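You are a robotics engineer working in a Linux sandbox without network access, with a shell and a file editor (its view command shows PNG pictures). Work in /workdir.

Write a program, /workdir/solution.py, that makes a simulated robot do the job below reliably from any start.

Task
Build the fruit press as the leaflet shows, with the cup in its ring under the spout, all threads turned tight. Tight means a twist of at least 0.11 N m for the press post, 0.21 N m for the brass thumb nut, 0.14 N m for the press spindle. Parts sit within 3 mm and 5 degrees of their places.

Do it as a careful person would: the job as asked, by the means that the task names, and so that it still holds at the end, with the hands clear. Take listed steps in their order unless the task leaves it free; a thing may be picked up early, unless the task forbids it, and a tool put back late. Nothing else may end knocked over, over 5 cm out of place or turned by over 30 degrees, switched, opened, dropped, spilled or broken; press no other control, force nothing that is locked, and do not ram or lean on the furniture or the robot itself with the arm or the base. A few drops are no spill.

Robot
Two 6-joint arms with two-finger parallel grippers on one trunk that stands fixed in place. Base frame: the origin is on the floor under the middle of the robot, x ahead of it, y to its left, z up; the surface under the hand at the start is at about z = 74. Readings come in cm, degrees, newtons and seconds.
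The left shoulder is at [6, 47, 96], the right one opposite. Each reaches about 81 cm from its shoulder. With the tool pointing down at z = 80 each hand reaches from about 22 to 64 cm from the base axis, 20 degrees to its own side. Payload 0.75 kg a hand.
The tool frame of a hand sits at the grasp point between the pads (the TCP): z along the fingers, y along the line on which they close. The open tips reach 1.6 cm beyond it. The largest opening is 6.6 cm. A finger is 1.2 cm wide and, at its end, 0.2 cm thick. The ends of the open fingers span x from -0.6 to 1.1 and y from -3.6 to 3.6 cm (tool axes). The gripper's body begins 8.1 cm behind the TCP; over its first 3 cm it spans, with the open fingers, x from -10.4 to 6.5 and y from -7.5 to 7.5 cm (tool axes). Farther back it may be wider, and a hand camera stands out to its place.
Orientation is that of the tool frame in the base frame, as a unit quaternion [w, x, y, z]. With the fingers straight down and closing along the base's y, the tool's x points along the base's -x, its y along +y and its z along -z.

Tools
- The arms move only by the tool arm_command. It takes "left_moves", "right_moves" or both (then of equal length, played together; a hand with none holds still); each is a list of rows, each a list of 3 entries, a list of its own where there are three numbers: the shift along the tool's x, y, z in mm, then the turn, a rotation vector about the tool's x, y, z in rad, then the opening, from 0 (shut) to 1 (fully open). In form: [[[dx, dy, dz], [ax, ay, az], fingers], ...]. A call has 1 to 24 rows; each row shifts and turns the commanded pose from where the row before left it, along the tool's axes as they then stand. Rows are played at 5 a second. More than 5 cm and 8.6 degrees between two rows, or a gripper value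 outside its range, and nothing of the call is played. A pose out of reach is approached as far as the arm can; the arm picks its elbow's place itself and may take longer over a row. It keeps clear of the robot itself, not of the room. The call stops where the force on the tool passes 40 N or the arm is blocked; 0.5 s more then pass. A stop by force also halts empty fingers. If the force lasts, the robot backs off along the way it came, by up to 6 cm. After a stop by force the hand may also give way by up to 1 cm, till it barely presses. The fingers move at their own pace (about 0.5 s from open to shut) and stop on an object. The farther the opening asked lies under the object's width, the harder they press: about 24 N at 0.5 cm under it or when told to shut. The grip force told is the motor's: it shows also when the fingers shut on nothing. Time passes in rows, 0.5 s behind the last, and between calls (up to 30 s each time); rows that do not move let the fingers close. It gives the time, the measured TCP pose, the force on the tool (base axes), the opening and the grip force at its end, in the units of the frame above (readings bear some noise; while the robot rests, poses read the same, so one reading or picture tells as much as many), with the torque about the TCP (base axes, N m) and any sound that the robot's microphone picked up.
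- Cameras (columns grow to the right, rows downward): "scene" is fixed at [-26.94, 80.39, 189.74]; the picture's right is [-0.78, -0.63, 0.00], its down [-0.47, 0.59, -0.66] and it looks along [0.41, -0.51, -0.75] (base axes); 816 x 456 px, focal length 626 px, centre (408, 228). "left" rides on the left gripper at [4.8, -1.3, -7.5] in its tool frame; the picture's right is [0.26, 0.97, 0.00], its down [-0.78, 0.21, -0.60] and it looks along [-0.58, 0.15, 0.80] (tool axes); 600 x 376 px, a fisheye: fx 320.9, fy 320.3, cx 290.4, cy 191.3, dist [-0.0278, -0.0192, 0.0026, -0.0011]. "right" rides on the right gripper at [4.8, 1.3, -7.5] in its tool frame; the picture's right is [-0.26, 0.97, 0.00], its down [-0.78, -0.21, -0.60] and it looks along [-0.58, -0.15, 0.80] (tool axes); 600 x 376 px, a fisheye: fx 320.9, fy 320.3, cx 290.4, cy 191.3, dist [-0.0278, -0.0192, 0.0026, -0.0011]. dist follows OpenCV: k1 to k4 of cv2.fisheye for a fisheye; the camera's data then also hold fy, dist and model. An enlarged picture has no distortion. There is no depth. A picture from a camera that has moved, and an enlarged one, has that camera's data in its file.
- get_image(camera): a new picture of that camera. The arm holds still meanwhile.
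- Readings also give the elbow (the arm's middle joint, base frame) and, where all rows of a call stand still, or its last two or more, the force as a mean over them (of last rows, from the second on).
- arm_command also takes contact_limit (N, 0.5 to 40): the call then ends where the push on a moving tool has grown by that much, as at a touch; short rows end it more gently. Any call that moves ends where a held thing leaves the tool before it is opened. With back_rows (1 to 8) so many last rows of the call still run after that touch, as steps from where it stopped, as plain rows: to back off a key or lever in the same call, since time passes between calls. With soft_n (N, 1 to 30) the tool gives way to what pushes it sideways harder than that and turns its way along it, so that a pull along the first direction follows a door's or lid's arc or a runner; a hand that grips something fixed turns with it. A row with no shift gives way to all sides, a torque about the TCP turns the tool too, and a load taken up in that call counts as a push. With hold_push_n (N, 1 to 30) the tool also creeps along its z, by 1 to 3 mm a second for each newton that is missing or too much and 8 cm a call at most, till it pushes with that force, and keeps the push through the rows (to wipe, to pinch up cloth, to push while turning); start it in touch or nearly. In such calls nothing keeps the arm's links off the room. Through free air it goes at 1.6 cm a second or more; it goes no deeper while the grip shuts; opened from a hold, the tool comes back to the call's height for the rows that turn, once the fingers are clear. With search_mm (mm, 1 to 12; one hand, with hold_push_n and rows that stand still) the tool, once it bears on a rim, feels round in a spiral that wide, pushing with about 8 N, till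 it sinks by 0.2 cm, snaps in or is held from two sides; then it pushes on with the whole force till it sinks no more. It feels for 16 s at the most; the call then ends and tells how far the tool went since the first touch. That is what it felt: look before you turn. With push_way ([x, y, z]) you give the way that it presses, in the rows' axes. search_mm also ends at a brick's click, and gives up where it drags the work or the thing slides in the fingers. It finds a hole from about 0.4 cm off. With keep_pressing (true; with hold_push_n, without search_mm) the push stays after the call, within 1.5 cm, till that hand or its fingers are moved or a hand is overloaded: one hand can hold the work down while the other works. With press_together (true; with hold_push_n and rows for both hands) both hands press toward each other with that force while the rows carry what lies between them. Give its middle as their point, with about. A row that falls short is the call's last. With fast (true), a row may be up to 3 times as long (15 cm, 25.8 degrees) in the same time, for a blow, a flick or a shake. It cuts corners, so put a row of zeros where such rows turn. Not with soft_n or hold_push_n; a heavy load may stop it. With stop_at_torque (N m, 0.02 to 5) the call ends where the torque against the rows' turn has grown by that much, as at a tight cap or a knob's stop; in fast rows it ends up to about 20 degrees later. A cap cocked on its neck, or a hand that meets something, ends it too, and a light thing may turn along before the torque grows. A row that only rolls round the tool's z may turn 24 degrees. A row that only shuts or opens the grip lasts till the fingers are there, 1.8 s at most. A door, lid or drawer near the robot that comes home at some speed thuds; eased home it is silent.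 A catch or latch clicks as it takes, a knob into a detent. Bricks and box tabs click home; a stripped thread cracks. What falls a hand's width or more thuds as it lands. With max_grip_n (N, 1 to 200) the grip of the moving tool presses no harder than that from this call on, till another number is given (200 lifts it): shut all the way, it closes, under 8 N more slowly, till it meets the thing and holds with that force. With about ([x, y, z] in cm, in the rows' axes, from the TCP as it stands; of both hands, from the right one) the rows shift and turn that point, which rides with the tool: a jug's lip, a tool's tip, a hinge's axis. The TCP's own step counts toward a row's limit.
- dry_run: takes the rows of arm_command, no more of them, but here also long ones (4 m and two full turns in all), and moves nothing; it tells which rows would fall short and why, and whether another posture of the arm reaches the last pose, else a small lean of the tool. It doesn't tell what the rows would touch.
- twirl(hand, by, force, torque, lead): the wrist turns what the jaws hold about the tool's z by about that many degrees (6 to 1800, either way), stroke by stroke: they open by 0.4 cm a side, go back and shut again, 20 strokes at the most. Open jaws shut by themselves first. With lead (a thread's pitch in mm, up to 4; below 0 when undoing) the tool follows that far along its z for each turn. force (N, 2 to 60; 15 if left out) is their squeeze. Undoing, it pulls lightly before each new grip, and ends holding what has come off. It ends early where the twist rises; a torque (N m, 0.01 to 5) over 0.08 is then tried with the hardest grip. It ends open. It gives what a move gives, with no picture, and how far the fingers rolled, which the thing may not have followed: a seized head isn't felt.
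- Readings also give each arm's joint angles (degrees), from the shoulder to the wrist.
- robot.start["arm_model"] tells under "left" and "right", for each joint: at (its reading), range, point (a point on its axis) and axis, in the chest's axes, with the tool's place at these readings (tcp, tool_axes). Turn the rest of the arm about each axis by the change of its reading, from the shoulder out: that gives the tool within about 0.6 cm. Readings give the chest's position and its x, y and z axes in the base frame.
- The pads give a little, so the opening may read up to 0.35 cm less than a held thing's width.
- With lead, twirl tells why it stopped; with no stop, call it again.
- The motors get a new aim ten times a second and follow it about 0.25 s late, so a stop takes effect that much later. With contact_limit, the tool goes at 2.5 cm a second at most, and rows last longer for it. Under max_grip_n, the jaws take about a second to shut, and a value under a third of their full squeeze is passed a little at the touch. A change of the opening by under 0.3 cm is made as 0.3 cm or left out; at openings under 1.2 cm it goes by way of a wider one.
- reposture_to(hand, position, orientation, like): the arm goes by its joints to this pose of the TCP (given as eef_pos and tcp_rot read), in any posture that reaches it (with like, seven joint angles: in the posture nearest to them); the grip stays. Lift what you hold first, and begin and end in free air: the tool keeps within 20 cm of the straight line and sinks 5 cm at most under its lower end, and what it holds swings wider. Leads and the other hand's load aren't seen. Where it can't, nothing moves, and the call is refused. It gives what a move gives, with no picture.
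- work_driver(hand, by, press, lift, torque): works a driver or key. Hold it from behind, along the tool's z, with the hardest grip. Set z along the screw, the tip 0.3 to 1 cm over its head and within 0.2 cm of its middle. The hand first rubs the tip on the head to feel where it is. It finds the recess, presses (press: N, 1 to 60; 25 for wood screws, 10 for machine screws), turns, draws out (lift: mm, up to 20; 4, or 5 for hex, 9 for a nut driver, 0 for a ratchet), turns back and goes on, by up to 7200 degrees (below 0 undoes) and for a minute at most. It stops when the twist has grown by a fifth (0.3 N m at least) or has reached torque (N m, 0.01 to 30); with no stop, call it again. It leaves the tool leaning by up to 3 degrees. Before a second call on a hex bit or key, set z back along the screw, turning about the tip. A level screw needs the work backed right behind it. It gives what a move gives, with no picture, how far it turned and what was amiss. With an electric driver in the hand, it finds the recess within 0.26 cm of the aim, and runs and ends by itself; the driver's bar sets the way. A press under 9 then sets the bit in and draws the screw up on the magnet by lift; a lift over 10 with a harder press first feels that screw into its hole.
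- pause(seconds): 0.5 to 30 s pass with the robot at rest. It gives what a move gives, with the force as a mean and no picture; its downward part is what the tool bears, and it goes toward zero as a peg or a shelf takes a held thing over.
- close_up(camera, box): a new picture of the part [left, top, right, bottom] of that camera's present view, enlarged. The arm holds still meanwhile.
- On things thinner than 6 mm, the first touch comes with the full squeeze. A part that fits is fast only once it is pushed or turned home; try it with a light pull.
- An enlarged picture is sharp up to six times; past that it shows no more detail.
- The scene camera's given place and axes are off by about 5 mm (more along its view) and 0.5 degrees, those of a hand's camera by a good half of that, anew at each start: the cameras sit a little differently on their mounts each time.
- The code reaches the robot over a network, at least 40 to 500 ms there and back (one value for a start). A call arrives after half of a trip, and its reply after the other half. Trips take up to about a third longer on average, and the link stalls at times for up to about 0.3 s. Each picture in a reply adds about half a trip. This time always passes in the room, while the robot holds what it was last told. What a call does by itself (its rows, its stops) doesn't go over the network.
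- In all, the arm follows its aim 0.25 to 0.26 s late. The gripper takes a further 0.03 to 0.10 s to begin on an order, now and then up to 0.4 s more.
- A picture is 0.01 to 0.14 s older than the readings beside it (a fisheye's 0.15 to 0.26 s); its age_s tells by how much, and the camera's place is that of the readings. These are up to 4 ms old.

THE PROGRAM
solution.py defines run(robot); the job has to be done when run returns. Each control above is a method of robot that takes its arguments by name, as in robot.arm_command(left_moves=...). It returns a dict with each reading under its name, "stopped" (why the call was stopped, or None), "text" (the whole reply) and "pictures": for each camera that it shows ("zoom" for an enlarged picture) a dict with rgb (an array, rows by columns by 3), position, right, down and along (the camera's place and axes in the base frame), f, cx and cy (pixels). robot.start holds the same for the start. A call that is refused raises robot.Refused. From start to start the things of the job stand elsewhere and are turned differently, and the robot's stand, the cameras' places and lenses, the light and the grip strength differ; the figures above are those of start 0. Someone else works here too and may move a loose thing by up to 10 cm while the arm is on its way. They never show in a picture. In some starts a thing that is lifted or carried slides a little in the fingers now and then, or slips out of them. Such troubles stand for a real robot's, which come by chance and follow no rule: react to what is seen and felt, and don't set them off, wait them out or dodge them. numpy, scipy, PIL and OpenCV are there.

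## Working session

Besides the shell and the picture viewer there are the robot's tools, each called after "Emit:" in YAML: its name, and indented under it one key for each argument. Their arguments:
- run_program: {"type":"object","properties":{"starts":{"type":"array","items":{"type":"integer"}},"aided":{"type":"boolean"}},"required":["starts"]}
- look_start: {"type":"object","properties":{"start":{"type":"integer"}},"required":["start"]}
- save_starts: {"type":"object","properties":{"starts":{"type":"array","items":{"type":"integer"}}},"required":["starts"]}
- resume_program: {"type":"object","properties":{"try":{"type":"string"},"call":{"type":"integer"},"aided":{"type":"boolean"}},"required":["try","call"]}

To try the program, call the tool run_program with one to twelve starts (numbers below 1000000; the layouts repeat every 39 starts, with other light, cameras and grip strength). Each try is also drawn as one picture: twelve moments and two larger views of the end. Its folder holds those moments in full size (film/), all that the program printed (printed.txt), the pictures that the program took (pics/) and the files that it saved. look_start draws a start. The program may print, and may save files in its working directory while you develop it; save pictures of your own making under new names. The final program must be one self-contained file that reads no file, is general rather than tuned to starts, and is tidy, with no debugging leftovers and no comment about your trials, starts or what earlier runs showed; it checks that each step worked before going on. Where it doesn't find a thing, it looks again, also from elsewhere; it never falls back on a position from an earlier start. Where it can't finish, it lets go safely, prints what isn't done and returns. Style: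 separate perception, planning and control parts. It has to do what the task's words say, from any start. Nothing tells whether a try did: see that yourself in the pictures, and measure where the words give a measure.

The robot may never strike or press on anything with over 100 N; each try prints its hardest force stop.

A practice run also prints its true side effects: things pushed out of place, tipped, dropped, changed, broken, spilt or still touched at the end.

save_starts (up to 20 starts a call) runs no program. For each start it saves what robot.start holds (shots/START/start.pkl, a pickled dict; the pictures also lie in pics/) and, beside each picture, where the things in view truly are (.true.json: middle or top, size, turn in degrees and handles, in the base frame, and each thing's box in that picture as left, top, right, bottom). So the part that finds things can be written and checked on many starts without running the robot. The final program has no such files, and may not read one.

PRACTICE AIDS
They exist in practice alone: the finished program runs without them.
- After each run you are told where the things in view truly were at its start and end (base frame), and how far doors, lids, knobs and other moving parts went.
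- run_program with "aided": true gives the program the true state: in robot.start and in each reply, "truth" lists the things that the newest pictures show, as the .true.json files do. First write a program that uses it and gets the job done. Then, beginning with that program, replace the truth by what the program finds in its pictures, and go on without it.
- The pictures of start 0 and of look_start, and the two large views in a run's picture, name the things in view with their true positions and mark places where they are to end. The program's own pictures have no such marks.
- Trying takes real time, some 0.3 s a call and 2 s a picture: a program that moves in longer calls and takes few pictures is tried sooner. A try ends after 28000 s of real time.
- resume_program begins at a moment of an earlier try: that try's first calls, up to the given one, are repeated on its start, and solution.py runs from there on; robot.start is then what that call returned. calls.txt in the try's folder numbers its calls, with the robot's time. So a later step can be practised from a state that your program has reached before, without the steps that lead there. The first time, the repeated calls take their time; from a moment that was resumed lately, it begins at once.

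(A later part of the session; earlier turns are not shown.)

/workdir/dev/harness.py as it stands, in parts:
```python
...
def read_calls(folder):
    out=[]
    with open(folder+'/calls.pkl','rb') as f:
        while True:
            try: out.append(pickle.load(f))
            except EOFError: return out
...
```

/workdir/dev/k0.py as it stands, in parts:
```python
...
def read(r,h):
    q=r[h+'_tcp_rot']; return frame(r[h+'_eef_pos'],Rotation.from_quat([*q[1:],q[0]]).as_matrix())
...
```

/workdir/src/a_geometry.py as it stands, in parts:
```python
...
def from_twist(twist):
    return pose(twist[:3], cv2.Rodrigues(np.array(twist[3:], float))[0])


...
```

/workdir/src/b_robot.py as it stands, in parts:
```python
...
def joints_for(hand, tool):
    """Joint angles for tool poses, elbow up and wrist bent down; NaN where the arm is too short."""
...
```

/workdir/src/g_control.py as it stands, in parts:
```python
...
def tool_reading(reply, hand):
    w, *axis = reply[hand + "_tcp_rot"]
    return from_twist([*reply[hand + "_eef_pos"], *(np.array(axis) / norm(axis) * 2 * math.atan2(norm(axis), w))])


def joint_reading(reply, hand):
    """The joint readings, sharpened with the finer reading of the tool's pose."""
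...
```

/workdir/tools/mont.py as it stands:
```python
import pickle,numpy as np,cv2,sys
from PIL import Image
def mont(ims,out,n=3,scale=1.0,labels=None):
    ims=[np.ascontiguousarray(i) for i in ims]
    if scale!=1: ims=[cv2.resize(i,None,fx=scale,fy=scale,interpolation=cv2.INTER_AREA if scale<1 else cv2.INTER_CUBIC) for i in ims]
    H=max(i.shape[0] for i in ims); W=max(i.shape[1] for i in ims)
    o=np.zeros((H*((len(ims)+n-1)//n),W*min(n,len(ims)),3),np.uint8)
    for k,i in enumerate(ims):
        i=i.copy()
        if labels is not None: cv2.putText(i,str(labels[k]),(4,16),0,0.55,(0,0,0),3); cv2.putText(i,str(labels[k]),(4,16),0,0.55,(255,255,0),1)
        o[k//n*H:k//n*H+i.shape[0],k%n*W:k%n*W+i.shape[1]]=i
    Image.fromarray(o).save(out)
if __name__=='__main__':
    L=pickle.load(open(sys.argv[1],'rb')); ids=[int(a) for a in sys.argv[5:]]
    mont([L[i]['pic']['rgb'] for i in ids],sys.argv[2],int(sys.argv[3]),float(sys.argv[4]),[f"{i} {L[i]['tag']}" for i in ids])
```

```bash
cd /workdir && cat src/h_job.py; cat dev/lib.py
```

```text
# ======================================================================================================================
# The job
# ======================================================================================================================

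class Job:
    def __init__(self, robot):
        start = robot.start
        self.robot = robot
        self.calibration = Calibration({hand: inv(tool_reading(start, hand)) @ Picture(start["pictures"][hand]).stated for hand in SIDES})
        self.arms = {hand: Arm(robot, hand, self.calibration) for hand in SIDES}
        self.world = World(self.calibration)
        self.eyes = Eyes(robot, self.world, self.arms)

    def other(self, arm):
        return self.arms[other_hand(arm.hand)]

    def space(self, arm, opening=None, without=()):
        """The room that an arm has as things stand."""
        other, load = self.other(arm), arm.load and placed(arm.load.in_tool, arm.load.shape.solids)
        solids = self.world.obstacles(without) + other.solids + other.load_solids
        return Space(arm.hand, solids, max(arm.width, arm.opening) if opening is None else opening, load)

    def go(self, arm, joints, margin=2.5):
        """Takes an arm to a posture on a free way."""
        if not arm.follow(self.space(arm).route(arm.joints, joints, margin), 0.8 if arm.load else 1.0):
            raise Stuck(f"the {arm.hand} arm was stopped on its way")

    def park(self, arm):
        if np.abs(arm.joints - parking(arm.hand)).max() > 5:
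            self.go(arm, parking(arm.hand))
        if not arm.in_step:
            arm.get_in_step()

    def wake(self):
        """Brings both hands over the bench; one that starts by the wall or beyond it first climbs clear of it."""
        self.eyes.overview(self.robot.start)
        for arm in self.arms.values():
            aside = arm.tool[1, 3] - self.world.press[1, 3]
            if aside > 45:
                if aside < 72 and arm.tool[2, 3] < WALL_TOP - 2:
                    arm.follow(np.linspace(arm.joints, arm.joints + [20, 0, 0, 0, 0, 0], 9), 0.5)
                arm.follow(way_up(arm.hand, arm.joints, WALL_TOP + 9), 0.5)
                arm.follow(np.linspace(arm.joints, np.where([1, 0, 0, 0, 0, 1], parking(arm.hand), arm.joints), 30))
            arm.follow(np.linspace(arm.joints, parking(arm.hand), 30))
            arm.get_in_step()

    def calibrate(self, arm):
        """Looks at the press from postures that differ as much as they can."""
        hand, calibration = arm.hand, self.calibration
        tried = [arm.joints]
        while len(tried) < 15:
            count = sum(sighting.hand == hand for sighting in calibration.sightings)
            if count >= 7:
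                return
            margin = 5.0 if count < 2 else 3.0
            postures, far = viewpoints(self.space(arm), calibration.mount(hand), moved(calibration.press, (-2, 0, 5)), (26, 32, 40), margin)
            novelty = norm((postures[:, None] - tried) * [2, 1.5, 1, 0.7, 1, 0.5], axis=2).min(1)
            downward = -tool_of(hand, postures)[:, 2, 2]
            merit = np.minimum(novelty, 40 + 30 * count) - far - 0.12 * np.abs(postures - arm.joints).max(1)
            tried.append(postures[(merit + 100 * downward / (1 + count)).argmax()])
            self.go(arm, tried[-1], margin)
            self.eyes.sight_press(hand)
        raise Stuck(f"the {hand} camera does not find the press")

    def look_at(self, arm, target, distances, avoid=()):
        """Moves a camera to look down at a point, if it can from a place that differs from those to avoid."""
        mount = self.calibration.mount(arm.hand)
        postures, far = viewpoints(self.space(arm), mount, target, distances)
        if len(postures):
            tools = tool_of(arm.hand, postures)
            merit = -150 * tools[:, 2, 2] - far - 0.15 * np.abs(postures - arm.joints).max(1)
            for place in avoid:
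                merit -= 6 * (15 - norm((tools @ mount)[:, :3, 3] - place, axis=1)).clip(0)
            self.go(arm, postures[merit.argmax()])
        return len(postures) > 0

    def survey(self):
        """Calibrates both arms and finds all parts."""
        pictures = []
        for arm in self.arms.values():
            self.calibrate(arm)
            for x, y in ((-12, 10), (14, 12), (14, 38), (-8, 46), (-6, 28)):
                if self.look_at(arm, moved(self.world.press, (x, y * SIDES[arm.hand], 2)), (40, 46)):
                    pictures.append(self.eyes.scan(arm.hand))
            self.park(arm)
        for part in self.world.loose:
            self.eyes.search(part, pictures)
        self.world.surveyed = True
        self.pictures = pictures

    def close_on(self, arm, part, frame, grip):
        """From a little way back, shuts the fingers on a part that has some pose."""
        goal = frame @ grip.tool
        arm.line(goal @ shift(z=-1.8), 0.5)
        if not arm.line(goal, 0.25):
            raise Stuck(f"the fingers were stopped short of the {part.name}")
        arm.settle(goal, [(PAD_MIDDLE, 0, 1.0)], 0.12, 2)
        error = to_twist(inv(goal) @ arm.tool)
        arm.open_to(0)
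        note("closed", part.name, width=arm.width, wanted=grip.width, error=error * [1, 1, 1, 57, 57, 57], grip=self.robot.last[arm.hand + "_gripper_force"])
        if not -0.45 < arm.width - grip.width < 0.25:
            raise Stuck(f"the fingers missed the {part.name}")
        arm.load, part.grip_width = part, grip.width
        part.in_tool = inv(grip.tool @ from_twist(error * [1, 0, 1, 0, 1, 0]))
        part.pose = part.rack = None

    def pick_up(self, parts, target):
        _, hand, part, (variant, grip) = plan = plan_pick(self.world, parts, target)
        note("pick", part.name, hand, cost=plan.cost, width=grip.width, at=moved(grip.tool, (PAD_MIDDLE, 0, 1)), tilt=180 - lean_of(part.pose @ variant @ grip.tool))
        arm, planned = self.arms[hand], part.pose
        self.park(self.other(arm))
        arm.opening = opening_for(grip.width, TAKING_GAP)
        self.go(arm, joints_for(hand, planned @ variant @ grip.tool @ shift(z=-5)))
        if not self.eyes.locate(hand, part):
            raise Stuck(f"the {part.name} is no longer where it was")
        self.close_on(arm, part, part.pose @ variant, grip)
        arm.line(pose(LIFT * UP) @ arm.tool, 0.3)
        return arm

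    def hand_over(self, giver, target):
        """Passes a load to the other hand."""
        taker, part, world = self.other(giver), giver.load, self.world
        costs = putting_costs(taker.hand, world.obstacles(), part.shape, part.shape.grips, in_world(target, world.press)).min((1, 2))
        met = meeting(giver.hand, Grip(inv(part.in_tool), part.grip_width, 0), part.shape, costs, world.obstacles())
        if not met:
            raise Stuck(f"the {part.name} cannot be handed over")
        _, posture, grip = met
        note("hand over", part.name, cost=met[0], at=moved(grip.tool, (PAD_MIDDLE, 0, 1)))
        self.go(giver, posture)
        self.eyes.load_in(self.eyes.photograph(giver.hand, moved(giver.load_pose, part.shape.corners)))
        taker.opening = opening_for(grip.width, TAKING_GAP)
        self.go(taker, joints_for(taker.hand, giver.load_pose @ grip.tool @ shift(z=-5)))
        part.pose = giver.load_pose
        if not self.eyes.locate(taker.hand, part):
            raise Stuck(f"the {part.name} is not seen in the {giver.hand} hand")
        self.close_on(taker, part, part.pose, grip)
        self.let_go(giver, part)
        self.park(giver)
        return taker

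    def let_go(self, arm, part):
        arm.open_to(opening_for(part.grip_width, RELEASE_GAP))
        arm.load = None
        arm.line(arm.tool @ shift(z=-2), 0.25)
        arm.line(arm.tool @ shift(z=-3), 0.5)

    def choose_seat(self, arm, target):
        """The seat at which a hand can best let go of its load, turning the load's frame to suit; or None."""
        part, world = arm.load, self.world
        costs = putting_costs(arm.hand, world.obstacles(), part.shape, [Grip(inv(part.in_tool), part.grip_width, 0)], in_world(target, world.press))[0]
        seat, way = np.unravel_index(costs.argmin(), costs.shape)
        note("seat", target.name, cost=costs.min(), seat=seat)
        if costs.min() > 7:
            return None
        part.in_tool = part.in_tool @ inv(part.shape.symmetries[way])
        return target.seats[seat]

    def aim(self, arm, target, seat):
        """Brings a load to hover by its seat and looks at both. Gives the pose of the press as seen from there."""
        part = arm.load
        hover = pose(target.hover + UP * max(0, target.mouth - seat[2, 3])) @ seat
        self.go(arm, joints_for(arm.hand, self.world.press @ hover @ inv(part.in_tool)))
        points = np.vstack([moved(arm.load_pose, part.shape.corners), moved(self.world.press @ seat, part.shape.corners)])
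        picture = self.eyes.photograph(arm.hand, points, 0.2)
        if not self.eyes.load_in(picture):
            raise Stuck(f"the {part.name} is not seen in the hand")
        return self.eyes.press_in(picture)

    def put_in(self, arm, target, seat):
        part = arm.load
        press = self.aim(arm, target, seat)

        def tool_at(height):
            return press @ shift(z=height - seat[2, 3]) @ seat @ inv(part.in_tool)

        foot = moved(part.in_tool, part.shape.corners[part.shape.corners[:, 2] < 0.5])
        arm.line(tool_at(target.mouth + 0.25), 0.25)
        off = arm.settle(tool_at(target.mouth + 0.25), foot)
        note("mouth", off=off, at=to_twist(inv(press @ seat) @ arm.load_pose) * [1, 1, 1, 57, 57, 57], force=arm.force)
        arm.line(tool_at(seat[2, 3] - 0.25), 0.15, free=False)
        note("down", at=to_twist(inv(press @ seat) @ arm.load_pose) * [1, 1, 1, 57, 57, 57], force=arm.force)
        if (inv(press @ seat) @ arm.load_pose)[2, 3] > 0.35:
            arm.line(tool_at(target.mouth + 1), 0.25, free=False)
            return False
        arm.relax()
        self.world.build_in(part, target.seats[0])
        self.let_go(arm, part)
        self.eyes.locate(arm.hand, part)
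        note("placed", at=to_twist(inv(self.world.base.pose @ target.seats[0]) @ part.pose) * [1, 1, 1, 57, 57, 57])
        return True

    def fit_part(self, parts, target):
        arm = self.pick_up(parts, target)
        seat = self.choose_seat(arm, target)
        if seat is None:
            arm = self.hand_over(arm, target)
            seat = self.choose_seat(arm, target)
        for attempt in range(4):
            if self.put_in(arm, target, seat):
                return
        raise Stuck("does not go in")

"""dev: loads the src modules into one namespace, plus drawing helpers"""
import glob,sys,pickle,json,time
sys.path.insert(0,'/workdir/tools')
for _f in sorted(glob.glob('/workdir/src/*.py')): exec(compile(open(_f).read(),_f,'exec'))
from mont import mont
np.set_printoptions(suppress=True,linewidth=200,precision=2)
def load(s): return pickle.load(open(f'/workdir/shots/{s}/start.pkl','rb'))
def truth(s,cam='scene'): return json.load(open(glob.glob(f'/workdir/shots/{s}/pics/*{cam}.true.json')[0]))
def draw(pic,items,s=1.0,colour=(0,255,255),crop=None):
    im=cv2.resize(pic.rgb,None,fx=s,fy=s,interpolation=cv2.INTER_CUBIC); allu=[]
    for shape,frame in items:
        P=shape.outline(moved(inv(frame),pic.camera[:3,3]))[0]; P=P[pic.shows(frame,P,shape.solids)]
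        for u in (pic.pixels(moved(inv(pic.camera)@frame,P))+0.5)*s-0.5:
            cv2.circle(im,tuple(np.round(u*16).astype(int)),12,colour,-1,cv2.LINE_AA,4); allu.append(u)
    cs,_=cv2.findContours(cv2.resize(pic.covered,None,fx=s,fy=s),cv2.RETR_EXTERNAL,cv2.CHAIN_APPROX_SIMPLE); cv2.drawContours(im,cs,-1,(255,0,255),1)
    if crop and allu:
        c=np.mean([np.min(allu,0),np.max(allu,0)],0); im=cv2.getRectSubPix(im,(crop,crop),tuple(map(float,np.round(c)+.5*(1-crop%2))))
    return im
exec(open('/workdir/dev/harness.py').read())
def run_pictures(folder,cal,upto=10**9):
    out=[]
    for i,(n,kw,e) in enumerate(read_calls(folder)[:upto]):
        if 'left_joint angles' in e: last=e
        if n=='close_up' and kw['camera'] in SIDES:
            h=kw['camera']; p=Picture(unpack(e)['pictures']['zoom']); p.hand,p.read,p.n,p.reply=h,joint_reading(last,h),i+1,last
            p.camera=tool_of(h,p.read+cal.offsets(h))@cal.mount(h); p.robot_solids=[]
            for sign in (1,-1): p.cover(moved(inv(cal.mount(h)), finger_corners(last[h+'_gripper_width'], sign, (1.7, -4.4, -5.6))), 0.012 * p.focal)
            out.append(p)
    return out
```

Emit:
run_program:
  starts: [23]
  aided: true

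```text
start 23: the program crashed; ended at 198 s after 108 calls; force stops 0; side effects: fp stave is still touched; picture: runs/016_start23/film.png
truly, at the start (base frame, cm): oak stave middle [53.6, 41.9, 79.7], turned -99.0 degrees; oak stave middle [53.0, 37.8, 79.7], turned -99.0 degrees; oak stave middle [52.3, 33.6, 79.7], turned -99.0 degrees; oak stave middle [51.6, 29.5, 79.7], turned -99.0 degrees; oak stave middle [50.9, 25.3, 79.7], turned -99.0 degrees; oak stave middle [59.2, 41.0, 79.7], turned -99.0 degrees; oak stave middle [58.5, 36.9, 79.7], turned -99.0 degrees; oak stave middle [57.8, 32.7, 79.7], turned -99.0 degrees; oak stave middle [57.1, 28.6, 79.7], turned -99.0 degrees; oak stave middle [56.5, 24.4, 79.7], turned -99.0 degrees; basket hoop middle [56.4, -28.4, 74.8], turned -36.0 degrees; pressing ram middle [37.7, 30.0, 79.6], turned -80.0 degrees; press yoke middle [30.6, -24.9, 75.0], turned -89.0 degrees; enamel juice cup middle [36.4, 42.1, 75.7], turned -166.0 degrees; press post middle [38.3, -14.4, 83.7], turned -88.0 degrees; brass thumb nut middle [38.5, -19.3, 77.5], turned -88.0 degrees
truly, at the end (base frame, cm): oak stave middle [53.6, 41.9, 79.7], turned -99.0 degrees; oak stave middle [52.9, 37.8, 79.7], turned -99.0 degrees; oak stave middle [52.3, 33.6, 79.7], turned -99.0 degrees; oak stave middle [51.6, 29.5, 79.7], turned -99.0 degrees; oak stave middle [50.9, 25.4, 79.7], turned -99.0 degrees; oak stave middle [51.7, 7.1, 87.4], turned -163.0 degrees; oak stave middle [58.5, 36.9, 79.7], turned -99.0 degrees; oak stave middle [57.8, 32.7, 79.7], turned -99.0 degrees; oak stave middle [57.1, 28.6, 79.7], turned -99.0 degrees; oak stave middle [49.3, 9.9, 84.7], turned -126.0 degrees; basket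 hoop middle [56.4, -28.4, 74.8], turned -36.0 degrees; pressing ram middle [37.7, 30.0, 79.6], turned -80.0 degrees; press yoke middle [30.6, -24.9, 75.0], turned -89.0 degrees; enamel juice cup middle [36.4, 42.1, 75.7], turned -166.0 degrees; press post middle [38.3, -14.4, 83.7], turned -88.0 degrees; brass thumb nut middle [38.5, -19.3, 77.5], turned -88.0 degrees
Traceback (most recent call last):
  File "solution.py", line 1822, in run
    job.fit_part(W.contents(W.stave_rack),stave_target(b)); save_state(job,f'stave{b}')
    ~~~~~~~~~~~~^^^^^^^^^^^^^^^^^^^^^^^^^^^^^^^^^^^^^^^^^^
  File "solution.py", line 1737, in fit_part
    raise Stuck("does not go in")
<run_path>.Stuck: does not go in
```

```bash
cd /workdir/runs/016_start23 && cat notes.txt | cut -c1-220 && ls show && cat tools 2>/dev/null; cat /workdir/tools/mont.py
```

```text
[6] press left off=5.91 support=0.85 seen=690 err=[ 2.04  1.04  0.88  3.62 -4.88 -3.18]
[9] press left off=1.24 support=0.82 seen=636 err=[ 1.22  0.12  0.02 -0.09 -0.39 -0.28]
[11] press left off=0.67 support=0.88 seen=682 err=[-0.56 -0.06 -0.11 -0.52  0.41 -0.62]
[15] press left off=0.32 support=0.88 seen=654 err=[ 0.06  0.05 -0.   -0.45  0.17  0.37]
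[17] press left off=0.27 support=0.90 seen=534 err=[-0.07  0.14 -0.23 -0.    0.26  0.03]
[20] press left off=0.25 support=0.83 seen=603 err=[ 0.13 -0.07  0.21 -0.03 -0.03  0.19]
[22] press left off=0.22 support=0.85 seen=621 err=[ 0.01  0.17 -0.07  0.28 -0.07  0.27]
[27] press right off=5.17 support=0.84 seen=687 err=[ 2.79  1.61  0.42 -0.74 -3.3   0.72]
[29] press right off=0.72 support=0.80 seen=682 err=[ 0.05  0.15  0.2   0.16  0.1  -0.03]
[33] press right off=0.54 support=0.85 seen=680 err=[-0.18 -0.02 -0.01 -0.26  0.86 -0.14]
[35] press right off=0.43 support=0.83 seen=669 err=[-0.05 -0.62 -0.53 -1.2  -0.16 -0.5 ]
[38] press right off=0.27 support=0.84 seen=629 err=[ 0.25 -0.1   0.15 -0.07 -0.57 -0.49]
[41] press right off=0.27 support=0.88 seen=523 err=[ 0.3  -0.32 -0.06 -0.6  -0.81 -0.54]
[43] press right off=0.32 support=0.72 seen=657 err=[ 0.2   0.03 -0.03 -0.11 -0.42 -0.56]
[44] pick stave 5 left cost=0.03 width=1.00 at=[0.   0.02 8.5 ] tilt=5.00
[46] locate stave rack support=0.88 seen=158 err=[ 0.26 -0.25  0.1   0.09 -0.   -0.09]
[46] locate stave 5 support=0.94 seen=68 err=[-0.02 -0.01  0.01 -0.04  0.12 -0.3 ]
[48] settle tries=0 off=0.08
[49] closed stave 5 width=0.88 wanted=1.00 error=[-0.05  0.03 -0.2   0.21 -0.37 -0.08] grip=32.80
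[50] seat stave at 54 degrees cost=0.01 seat=0
[52] load stave 5 support=0.93 seen=59 err=[ 0.04 -0.02  0.25 -0.12 -0.45 -0.32]
[52] press in support=0.73 seen=126 err=[-0.11  0.03  0.06  0.27  0.19 -0.01]
[59] settle tries=6 off=0.18
[59] mouth off=0.18 at=[-0.13 -0.1   2.34 -0.3  -0.07 -0.22] force=[-5.2  4.8 -0.8]
[60] down at=[ 0.11 -0.13  0.04 -0.04  0.12  0.33] force=[ 1.5 -1.1  7.2]
[65] locate base support=0.67 seen=235 err=[-0.03  0.02  0.2  -0.03  0.08  0.42]
[65] locate stave 5 support=0.73 seen=67 err=[ 0.04  0.15  0.03  0.71 -0.02  0.3 ]
[65] placed at=[ 0.04  0.15  0.03  0.71 -0.02  0.3 ]
[65] pick stave 1 left cost=0.11 width=1.00 at=[0.   0.05 8.51] tilt=15.09
[67] locate stave rack support=0.81 seen=201 err=[-0.11 -0.09  0.11  0.14  0.33 -0.12]
[67] locate stave 1 support=0.84 seen=68 err=[ 0.    0.    0.    0.05  0.   -0.05]
[69] settle tries=0 off=0.11
[70] closed stave 1 width=0.88 wanted=1.00 error=[ 0.13  0.    0.11 -0.09  0.23  0.14] grip=32.90
[71] seat stave at 18 degrees cost=0.04 seat=0
[74] load stave 1 support=0.95 seen=39 err=[ 0.01 -0.02 -0.01  0.17  0.25 -0.2 ]
[74] press in support=0.83 seen=141 err=[ 0.02 -0.06  0.04 -0.05 -0.23  0.04]
[78] settle tries=3 off=0.04
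[78] mouth off=0.04 at=[ 0.04  0.02  2.12  0.05 -0.01  0.07] force=[ 6.5 -6.  -0.7]
[79] down at=[ 0.22 -0.79  1.83 -1.98 -0.82  0.09] force=[ 0.4 -0.6 19.4]
[82] load stave 1 support=0.58 seen=41 err=[-0.09  0.01  0.02  0.27 -3.46  0.11]
[82] press in support=0.81 seen=182 err=[ 0.03 -0.01  0.06 -0.06 -0.15  0.04]
[84] settle tries=1 off=0.04
[84] mouth off=0.04 at=[-0.03 -0.02  2.07  0.13 -0.13 -0.52] force=[-5.3  4.7 -0.5]
[85] down at=[ 0.11 -1.07  1.43 -2.24 -0.87  0.02] force=[ 4.6 -5.2 15.5]
[88] load stave 1 support=0.64 seen=42 err=[ 0.07 -0.02 -0.19 -2.47  3.11 -0.27]
[88] press in support=0.68 seen=157 err=[-0.01  0.03  0.08 -0.08 -0.08  0.01]
[95] settle tries=6 off=0.28
[95] mouth off=0.28 at=[ 0.27 -0.03  2.38 -0.08 -0.08  0.06] force=[-1.8  1.1 -1.4]
[96] down at=[ 0.27 -1.17  1.48 -2.3  -1.21 -0.37] force=[ 3.9 -3.  12.5]
[99] load stave 1 support=0.71 seen=39 err=[ 0.   -0.01 -0.12 -0.08  1.95 -0.21]
[99] press in support=0.66 seen=145 err=[ 0.03  0.02  0.07  0.18 -0.03  0.11]
[106] settle tries=6 off=0.14
[106] mouth off=0.14 at=[ 0.11 -0.    1.83  0.16  0.05  0.63] force=[ 4.7 -4.  -0.4]
[107] down at=[ 0.17 -1.01  1.46 -2.13 -0.96  0.2 ] force=[ 4.7 -4.9 14. ]
0006_press_left.jpg
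0009_press_left.jpg
0011_press_left.jpg
0015_press_left.jpg
0017_press_left.jpg
0020_press_left.jpg
0022_press_left.jpg
0027_press_right.jpg
0029_press_right.jpg
0033_press_right.jpg
0035_press_right.jpg
0038_press_right.jpg
0041_press_right.jpg
0043_press_right.jpg
0046_locate_stave5.jpg
0046_locate_staverack.jpg
0052_load_stave5.jpg
0052_pressin.jpg
0065_locate_base.jpg
0065_locate_stave5.jpg
0067_locate_stave1.jpg
0067_locate_staverack.jpg
0074_load_stave1.jpg
0074_pressin.jpg
0082_load_stave1.jpg
0082_pressin.jpg
0088_load_stave1.jpg
0088_pressin.jpg
0099_load_stave1.jpg
0099_pressin.jpg
import pickle,numpy as np,cv2,sys
from PIL import Image
def mont(ims,out,n=3,scale=1.0,labels=None):
    ims=[np.ascontiguousarray(i) for i in ims]
    if scale!=1: ims=[cv2.resize(i,None,fx=scale,fy=scale,interpolation=cv2.INTER_AREA if scale<1 else cv2.INTER_CUBIC) for i in ims]
    H=max(i.shape[0] for i in ims); W=max(i.shape[1] for i in ims)
    o=np.zeros((H*((len(ims)+n-1)//n),W*min(n,len(ims)),3),np.uint8)
    for k,i in enumerate(ims):
        i=i.copy()
        if labels is not None: cv2.putText(i,str(labels[k]),(4,16),0,0.55,(0,0,0),3); cv2.putText(i,str(labels[k]),(4,16),0,0.55,(255,255,0),1)
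        o[k//n*H:k//n*H+i.shape[0],k%n*W:k%n*W+i.shape[1]]=i
    Image.fromarray(o).save(out)
if __name__=='__main__':
    L=pickle.load(open(sys.argv[1],'rb')); ids=[int(a) for a in sys.argv[5:]]
    mont([L[i]['pic']['rgb'] for i in ids],sys.argv[2],int(sys.argv[3]),float(sys.argv[4]),[f"{i} {L[i]['tag']}" for i in ids])
```

View /workdir/runs/016_start23/film.png

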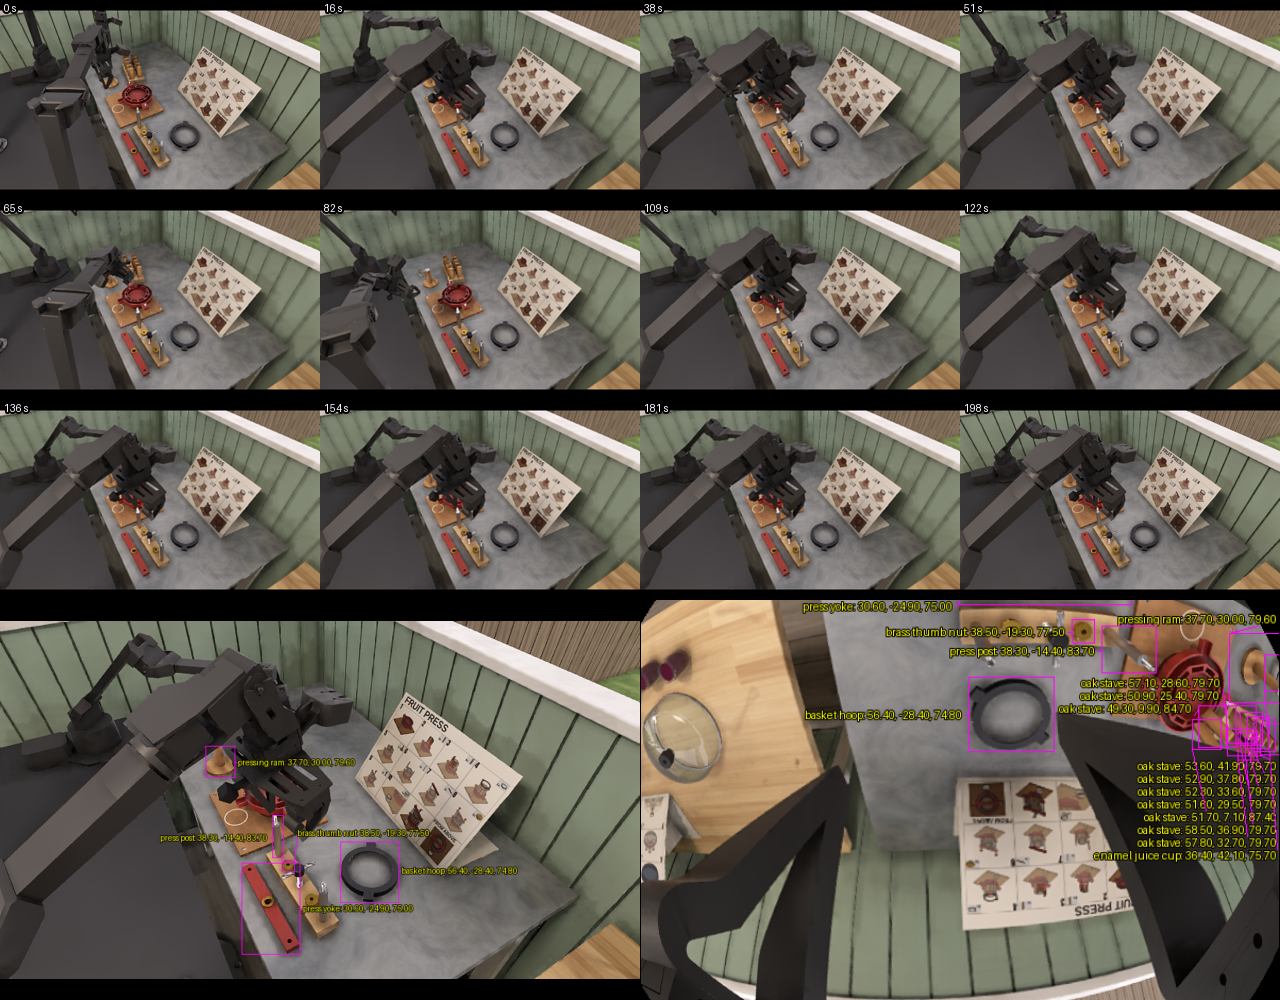

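```bash
cd /workdir && cat > dev/sh.py <<'EOF'
import sys,glob,cv2
sys.path.insert(0,'/workdir/tools')
from mont import mont
run=sorted(glob.glob(f'/workdir/runs/{int(sys.argv[1].split(":")[0]):03d}_start'+(sys.argv[1].split(':')[1] if ':' in sys.argv[1] else '*')))[0]
n=int(sys.argv[2]); s=float(sys.argv[3]); fs=[]
for p in sys.argv[4:]:
    a,_,b=p.partition('_'); fs+=sorted(glob.glob(f'{run}/show/{int(a):04d}_{b}*' if a.isdigit() else f'{run}/show/*{p}*'))
mont([cv2.imread(f)[...,::-1] for f in fs],'/tmp/m.png',n,s,[f.split('/')[-1][:-4] for f in fs]); print(len(fs))
EOF
python dev/sh.py 16 3 0.85 52 65_locate_stave 74 82_load
```

```text
6
```

View /tmp/m.png

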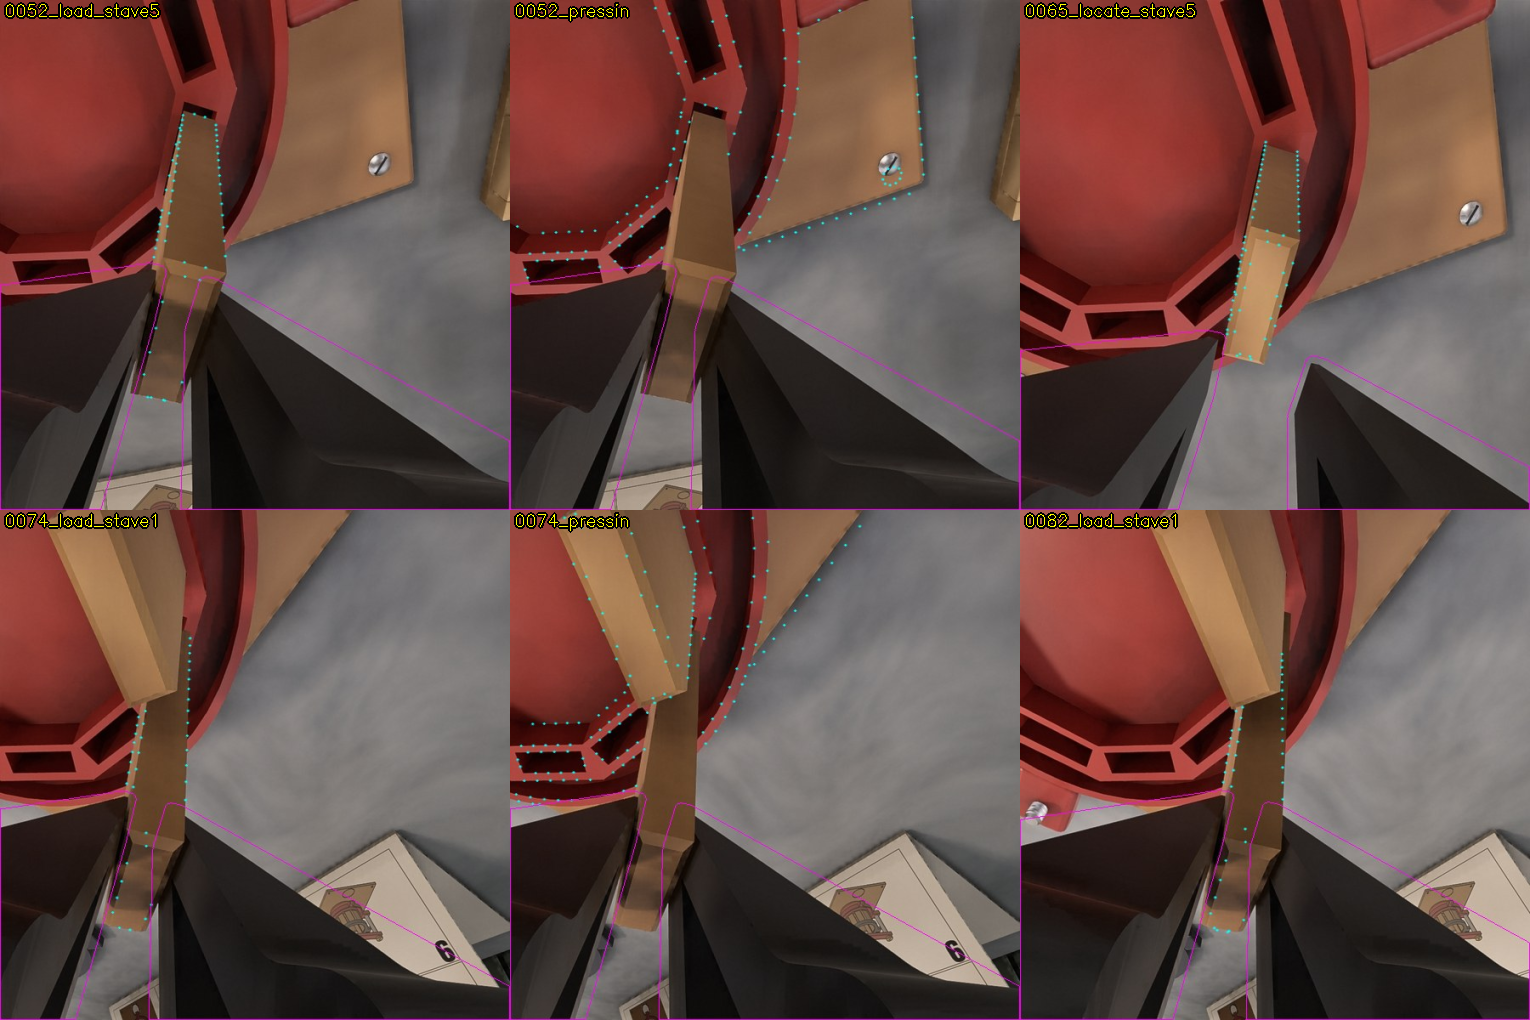

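```bash
cd /workdir && export OMP_NUM_THREADS=1 OPENBLAS_NUM_THREADS=1 && cat > dev/t23.py <<'EOF'
exec(open('/workdir/dev/lib.py').read())
folder=sys.argv[1]; hand=sys.argv[2]; a,b=int(sys.argv[3]),int(sys.argv[4])
C=read_calls(folder); sent=None
for i,(n,kw,e) in enumerate(C):
    if n=='reposture_to' and kw['hand']==hand: sent=tool_reading({hand+'_tcp_rot':kw['orientation'],hand+'_eef_pos':kw['position']},hand); q=joint_reading(e,hand)
    if n=='arm_command' and hand+'_moves' in kw and sent is not None:
        cs=[]; c0=joints_for(hand,sent)
        for r in kw[hand+'_moves']: sent=sent@from_twist(np.r_[np.array(r[0])/10,r[1]]); cs.append(joints_for(hand,sent))
        q2=joint_reading(e,hand)
        if a<=i+1<=b: print(i+1,len(cs),'first',cs[0]-c0,'dcmd',cs[-1]-c0,'dq',q2-q,'trail',cs[-1]-q2,np.array(e[hand+'_wrist_force']))
        q=q2
EOF
python dev/t23.py runs/016_start23 left 51 107 | cut -c1-250
```

```text
51 11 first [ 0.2   0.03 -0.78 -0.    1.1  -0.  ] dcmd [ 16.54   5.27 -16.37   1.35  12.1  -10.67] dq [ 16.28   3.35 -16.51   1.27  12.35 -10.52] trail [ 0.19 -0.72 -0.35 -0.02 -0.34 -0.19] [-4.6  6.4 -0.5]
53 1 first [ 0.05  0.93 -1.04 -0.21  0.8  -0.3 ] dcmd [ 0.05  0.93 -1.04 -0.21  0.8  -0.3 ] dq [ 0.01  0.8  -0.74 -0.09  0.32 -0.44] trail [ 0.23 -0.58 -0.65 -0.13  0.14 -0.04] [-5.7  4.6 -2. ]
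54 3 first [-0.51 -2.28  1.11  0.   -0.    1.15] dcmd [ 0.06 -0.28  0.31  0.    0.    0.17] dq [ 0.05 -0.38  0.42 -0.06  0.29  0.51] trail [ 0.25 -0.48 -0.76 -0.07 -0.15 -0.38] [-4.3  4.9 -0.8]
55 3 first [-0.53 -1.7   0.32  0.    0.    0.68] dcmd [ 0.05  0.3  -0.48 -0.    0.   -0.3 ] dq [-0.02  0.36 -0.61  0.11  0.2  -0.61] trail [ 0.32 -0.54 -0.63 -0.18 -0.35 -0.07] [-6.2  4.3 -1.8]
56 3 first [ 0.   -0.    0.71  0.   -0.    1.35] dcmd [ 0.    0.   -0.09  0.    0.    0.37] dq [ 0.28  0.37 -0.69 -0.11  0.23  0.34] trail [ 0.04 -0.91 -0.03 -0.07 -0.58 -0.03] [-5.1  5.1 -1.5]
57 3 first [-0.78 -2.13  1.05 -0.   -0.    0.  ] dcmd [-0.21 -0.13  0.25 -0.   -0.    0.  ] dq [-0.48 -0.64  1.17  0.02 -0.77  0.02] trail [ 0.31 -0.4  -0.95 -0.09  0.19 -0.06] [-0.2  1.7  0.9]
58 3 first [-0.31  0.    0.88  0.   -0.    0.  ] dcmd [0.26 0.   0.08 0.   0.   0.  ] dq [ 0.25  0.04  0.26 -0.06  0.28 -0.  ] trail [ 0.33 -0.44 -1.12 -0.04 -0.09 -0.05] [-2.6  3.2 -0.2]
59 3 first [-0.53 -1.87  0.27  0.   -0.   -0.  ] dcmd [ 0.05  0.13 -0.53  0.    0.   -0.  ] dq [ 0.21  0.02 -0.79 -0.08  0.09 -0.09] trail [ 0.16 -0.33 -0.87  0.04 -0.18  0.04] [-5.2  4.8 -0.8]
60 8 first [ 0.    0.    0.9  -0.   -0.07  0.  ] dcmd [-0.57  0.32  4.64  0.22 -4.04  0.18] dq [-0.36  0.74  3.01  0.2  -3.5   0.22] trail [-0.06 -0.74  0.76  0.06 -0.72  0.01] [ 1.5 -1.1  7.2]
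61 1 first [ 0.   -0.62 -1.17  0.    0.68 -0.02] dcmd [ 0.   -0.62 -1.17  0.    0.68 -0.02] dq [ 0.   -0.01 -0.13  0.05  0.3  -0.01] trail [-0.06 -1.36 -0.27  0.02 -0.34 -0.  ] [-3.8  3.1 -0.7]
62 1 first [0. 0. 0. 0. 0. 0.] dcmd [0. 0. 0. 0. 0. 0.] dq [-0.02 -0.03  0.02  0.01 -0.41  0.  ] trail [-0.04 -1.33 -0.29  0.01  0.06 -0.  ] [ 3.4 -2.6  0.2]
63 5 first [-0.   -0.98 -0.54  0.    0.21  0.  ] dcmd [-0.   -1.74 -2.51  0.    2.94  0.  ] dq [-0.04 -0.65 -2.31  0.15  3.2  -0.16] trail [ 0.01 -2.42 -0.48 -0.14 -0.2   0.15] [ 0.5  0.7 -0.9]
64 5 first [ 0.    0.05 -0.52 -0.    0.64  0.  ] dcmd [ 0.   -0.47 -4.62 -0.    5.26  0.  ] dq [-0.02 -0.56 -4.15 -0.17  4.78  0.18] trail [ 0.03 -2.34 -0.96  0.02  0.29 -0.03] [-0.4 -0.6 -2.2]
66 13 first [-1.23 -0.46  1.99 -0.   -1.32 -0.39] dcmd [-34.76 -18.28  45.09   1.31 -36.51  -8.26] dq [-34.54 -18.5   43.78   1.18 -35.67  -8.11] trail [-0.19 -2.11  0.35  0.15 -0.55 -0.17] [ 4.8 -1.4 -0.3]
68 5 first [-0.    2.04 -0.29 -0.   -0.13 -0.  ] dcmd [ 0.46  5.05  0.29 -0.54 -3.99 -0.  ] dq [ 0.13  3.18  0.59 -0.32 -4.14 -0.11] trail [ 0.14 -0.24  0.05 -0.07 -0.39 -0.06] [0.8 0.2 1.3]
69 5 first [ 0.    0.14  0.    0.   -0.09 -0.  ] dcmd [ 0.02  2.41 -1.13  0.   -1.94  0.32] dq [ 0.07  2.63 -0.28 -0.2  -2.06  0.15] trail [ 0.09 -0.46 -0.81  0.13 -0.27  0.12] [-4.2  0.9  1.2]
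70 1 first [ 0. -0.  0. -0. -0.  0.] dcmd [ 0. -0.  0. -0. -0.  0.] dq [ 0.    0.04 -0.07 -0.03 -0.17  0.07] trail [ 0.09 -0.49 -0.74  0.16 -0.1   0.05] [-3.8  0.6  0.6]
71 6 first [-0.   -1.77 -0.11  0.    0.45  0.  ] dcmd [ 0.   -3.97 -1.66 -0.    4.2   0.  ] dq [ 0.02 -2.35 -1.51  0.33  4.13 -0.31] trail [ 0.06 -2.11 -0.89 -0.18 -0.04  0.36] [ 0.3  0.4 -2.4]
72 14 first [-0.55  0.   -0.57  0.56 -0.62 -1.55] dcmd [  8.1    7.43 -22.26   5.3    4.2  -23.01] dq [  8.     5.83 -22.18   5.09   4.09 -22.38] trail [ 0.16 -0.5  -0.98  0.03  0.07 -0.27] [-6.2  2.  -0.8]
73 14 first [ 0.64  0.29 -0.55  0.    0.59 -0.23] dcmd [ 24.55  11.67 -18.97   2.4   22.27  -8.03] dq [ 24.45  11.72 -19.13   2.4   22.04  -8.35] trail [ 0.26 -0.55 -0.81  0.03  0.3   0.05] [-3.5  3.9 -1.9]
75 3 first [-0.03 -1.97  1.42  0.   -1.09  0.  ] dcmd [ 0.12 -2.42  3.28 -0.15 -2.67 -0.27] dq [ 0.13 -0.42  2.32 -0.   -2.19 -0.17] trail [ 0.25 -2.55  0.14 -0.12 -0.18 -0.05] [ 6.5 -6.4  0.3]
76 3 first [-0.59  1.98 -1.01  0.    0.    0.  ] dcmd [ 0.04 -0.24  0.26  0.    0.    0.  ] dq [ 0.01 -0.49  0.7  -0.14 -0.1  -0.17] trail [ 0.28 -2.3  -0.3   0.02 -0.07  0.12] [ 6.7 -6.5  0.8]
77 3 first [-0.54  2.39 -1.59  0.   -0.    1.16] dcmd [ 0.09  0.18 -0.32  0.    0.    0.23] dq [ 0.17  0.51 -1.02 -0.09  0.27  0.61] trail [ 0.19 -2.63  0.4   0.11 -0.34 -0.26] [ 7.6 -6.5  0.3]
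78 3 first [-0.68  2.06 -0.91 -0.    0.    0.64] dcmd [-0.05 -0.16  0.35 -0.    0.   -0.29] dq [-0.12 -0.14  0.27  0.08  0.06 -0.3 ] trail [ 0.26 -2.65  0.47  0.03 -0.41 -0.24] [ 6.5 -6.  -0.7]
79 8 first [ 0.   -0.   -0.23  0.   -0.05  0.  ] dcmd [-0.    2.65  3.14  0.3  -3.9  -0.53] dq [ 0.07 -0.91  2.63  0.58 -3.85 -0.53] trail [ 0.19  0.9   0.98 -0.25 -0.45 -0.25] [ 0.4 -0.6 19.4]
80 5 first [ 0.   -1.34 -2.21 -0.    1.12  0.48] dcmd [-0.47 -0.67 -5.52 -0.32  5.61  1.05] dq [-0.25  0.81 -3.89 -0.63  5.24  0.55] trail [-0.02 -0.57 -0.66  0.07 -0.08  0.25] [-4.8  5.4 -1. ]
81 1 first [ 0.31  0.32 -0.51  0.22  0.42  0.  ] dcmd [ 0.31  0.32 -0.51  0.22  0.42  0.  ] dq [ 0.07  0.36 -0.6   0.03  0.51  0.11] trail [ 0.22 -0.61 -0.56  0.25 -0.17  0.13] [-6.4  5.6 -1.6]
83 5 first [ 0.07  0.42 -0.75 -0.58  0.68  0.2 ] dcmd [ 0.75  3.18 -5.25 -2.59  4.51  1.49] dq [ 0.77  3.24 -5.47 -2.2   4.38  1.34] trail [ 0.21 -0.68 -0.33 -0.14 -0.04  0.28] [-3.4  3.2 -0.1]
84 3 first [-0.   -2.26  1.4  -0.    0.   -1.21] dcmd [-0.   -0.08  0.34 -0.    0.   -0.24] dq [ 0.1   0.03  0.15 -0.19  0.13 -0.3 ] trail [ 0.11 -0.79 -0.14  0.05 -0.17  0.34] [-5.3  4.7 -0.5]
85 8 first [-0.    0.    0.44  0.   -0.31 -0.  ] dcmd [-0.42  0.19  4.64  0.23 -4.57 -0.  ] dq [ 0.15 -1.08  3.65  0.6  -5.02  0.18] trail [-0.47  0.48  0.85 -0.32  0.28  0.15] [ 4.6 -5.2 15.5]
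86 6 first [ 0.22 -1.   -1.87 -0.    0.26 -0.  ] dcmd [-0.   -0.02 -6.52 -0.24  6.09  0.41] dq [-0.36  1.05 -4.85 -0.55  5.87  0.02] trail [-0.11 -0.59 -0.82 -0.    0.5   0.54] [-2.   2.8 -1.3]
87 1 first [ 0.4   0.36 -0.56  0.2   0.36  0.  ] dcmd [ 0.4   0.36 -0.56  0.2   0.36  0.  ] dq [ 0.03  0.32 -0.66 -0.05  0.54 -0.02] trail [ 0.26 -0.55 -0.72  0.25  0.32  0.56] [-3.1  3.5 -1.6]
89 5 first [-0.62 -2.13  1.42  0.32 -1.08 -0.94] dcmd [-1.78 -3.77  6.37  4.21 -5.12 -3.12] dq [-1.44 -1.66  5.35  4.11 -4.49 -2.1 ] trail [-0.09 -2.66  0.3   0.35 -0.32 -0.46] [ 7.7 -6.2 -0.2]
90 3 first [ 0.84  2.07 -1.04  0.   -0.    0.9 ] dcmd [ 0.25 -0.18  0.13  0.    0.   -0.17] dq [ 0.35 -0.07 -0.11  0.    0.06 -0.21] trail [-0.18 -2.77  0.53  0.35 -0.38 -0.42] [ 6.3 -6.8 -1. ]
91 3 first [ 0.5  -0.   -1.06 -0.   -0.    0.  ] dcmd [-0.1   0.    0.11 -0.   -0.    0.  ] dq [-0.15 -0.28  0.2   0.18  0.04 -0.4 ] trail [-0.13 -2.5   0.44  0.18 -0.42 -0.02] [ 7.3 -5.7 -0.2]
92 3 first [ 0.    2.41  0.   -0.   -0.    0.94] dcmd [ 0.    0.16  0.    0.   -0.   -0.12] dq [-0.15  0.37  0.08  0.09 -0.19  0.02] trail [ 0.01 -2.71  0.36  0.09 -0.23 -0.16] [ 6.1 -4.8 -0.6]
93 3 first [ 0.66  2.08  0.    0.   -0.    1.54] dcmd [ 0.07 -0.17  0.    0.    0.    0.48] dq [-0.05 -0.18  0.27  0.04 -0.05  0.01] trail [ 0.14 -2.69  0.09  0.05 -0.18  0.31] [ 2.2 -2.7 -2.8]
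94 3 first [ 0.71  2.03  0.   -0.   -0.    0.  ] dcmd [ 0.12 -0.22  0.   -0.   -0.    0.  ] dq [ 0.43 -0.04 -0.11 -0.02  0.5   0.2 ] trail [-0.17 -2.87  0.2   0.07 -0.68  0.11] [ 0.2  0.5 -2.3]
95 3 first [ 0.28  2.51 -1.82  0.   -0.   -0.  ] dcmd [-0.31  0.26 -0.66  0.   -0.   -0.  ] dq [-0.48  0.39 -1.42 -0.06  0.36  0.06] trail [-0.   -3.01  0.97  0.13 -1.05  0.05] [-1.8  1.1 -1.4]
96 8 first [ 0.    0.   -0.55  0.    0.52  0.  ] dcmd [ 0.39  2.4   4.21  0.22 -4.08 -0.99] dq [ 0.45 -0.89  3.8   0.52 -5.31 -0.98] trail [-0.07  0.29  1.38 -0.17  0.19  0.03] [ 3.9 -3.  12.5]
97 5 first [-0.14 -0.83 -2.44  0.    0.57  0.3 ] dcmd [-0.37 -0.4  -5.91 -0.39  5.81  1.38] dq [-0.45  0.47 -3.27 -0.65  5.01  0.73] trail [ 0.   -0.59 -1.26  0.08  0.99  0.68] [ 0.3  0.8 -0.1]
98 1 first [ 0.42  0.4  -0.61  0.17  0.31  0.08] dcmd [ 0.42  0.4  -0.61  0.17  0.31  0.08] dq [-0.02  0.56 -1.65 -0.02  1.51  0.4 ] trail [ 0.44 -0.75 -0.22  0.27 -0.21  0.36] [-3.6  3.6 -0.7]
100 5 first [ 0.   -1.97  0.95  0.05 -0.6  -0.71] dcmd [-0.71 -3.65  5.86  1.25 -5.07 -1.74] dq [-0.28 -1.28  4.33  1.42 -4.1  -1.31] trail [ 0.01 -3.11  1.31  0.09 -1.18 -0.07] [ 7.5 -6.6  0.7]
101 3 first [ 0.66  0.    0.   -0.   -0.    1.32] dcmd [ 0.13  0.   -0.   -0.    0.    0.26] dq [ 0.32 -0.56  1.22 -0.02 -1.08  0.55] trail [-0.18 -2.55  0.09  0.11 -0.1  -0.36] [ 6.6 -6.  -1. ]
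102 3 first [ 0.37  2.21 -1.15 -0.   -0.    0.62] dcmd [-0.16 -0.16  0.18 -0.   -0.   -0.45] dq [-0.4  -0.01 -0.4   0.08  0.39 -0.76] trail [ 0.07 -2.7   0.67  0.04 -0.48 -0.05] [ 4.8 -2.8 -1.3]
103 3 first [ 0.73  2.57 -0.   -0.    0.    1.64] dcmd [ 0.19  0.2  -0.    0.    0.    0.57] dq [0.27 0.18 0.1  0.02 0.02 0.72] trail [-0.01 -2.68  0.57  0.02 -0.5  -0.19] [ 8.5 -5.2 -0.3]
104 3 first [0.46 2.28 0.   0.   0.   0.6 ] dcmd [-0.07 -0.09  0.    0.   -0.   -0.47] dq [ 0.07 -0.15  0.33 -0.03  0.14 -0.63] trail [-0.15 -2.63  0.24  0.05 -0.63 -0.03] [ 0.1 -0.4 -3.1]
105 3 first [ 0.4   2.54 -1.86 -0.   -0.    1.32] dcmd [-0.13  0.16 -0.52 -0.    0.    0.25] dq [-0.34  0.45 -1.44 -0.18  0.67  0.29] trail [ 0.06 -2.91  1.17  0.23 -1.3  -0.07] [-1.9  2.5 -1.5]
106 3 first [ 0.8   2.57 -0.   -0.    0.    1.34] dcmd [ 0.27  0.19  0.   -0.    0.    0.28] dq [ 0.25 -0.14  1.11 -0.13 -1.12  0.62] trail [ 0.08 -2.58  0.05  0.36 -0.18 -0.41] [ 4.7 -4.  -0.4]
107 7 first [ 0.   -0.    0.62  0.   -0.61  0.13] dcmd [ 0.    2.11  4.05  0.21 -4.18 -1.22] dq [ 0.27 -0.95  2.95  0.74 -4.35 -1.12] trail [-0.19  0.48  1.15 -0.17 -0.01 -0.5 ] [ 4.7 -4.9 14. ]
```

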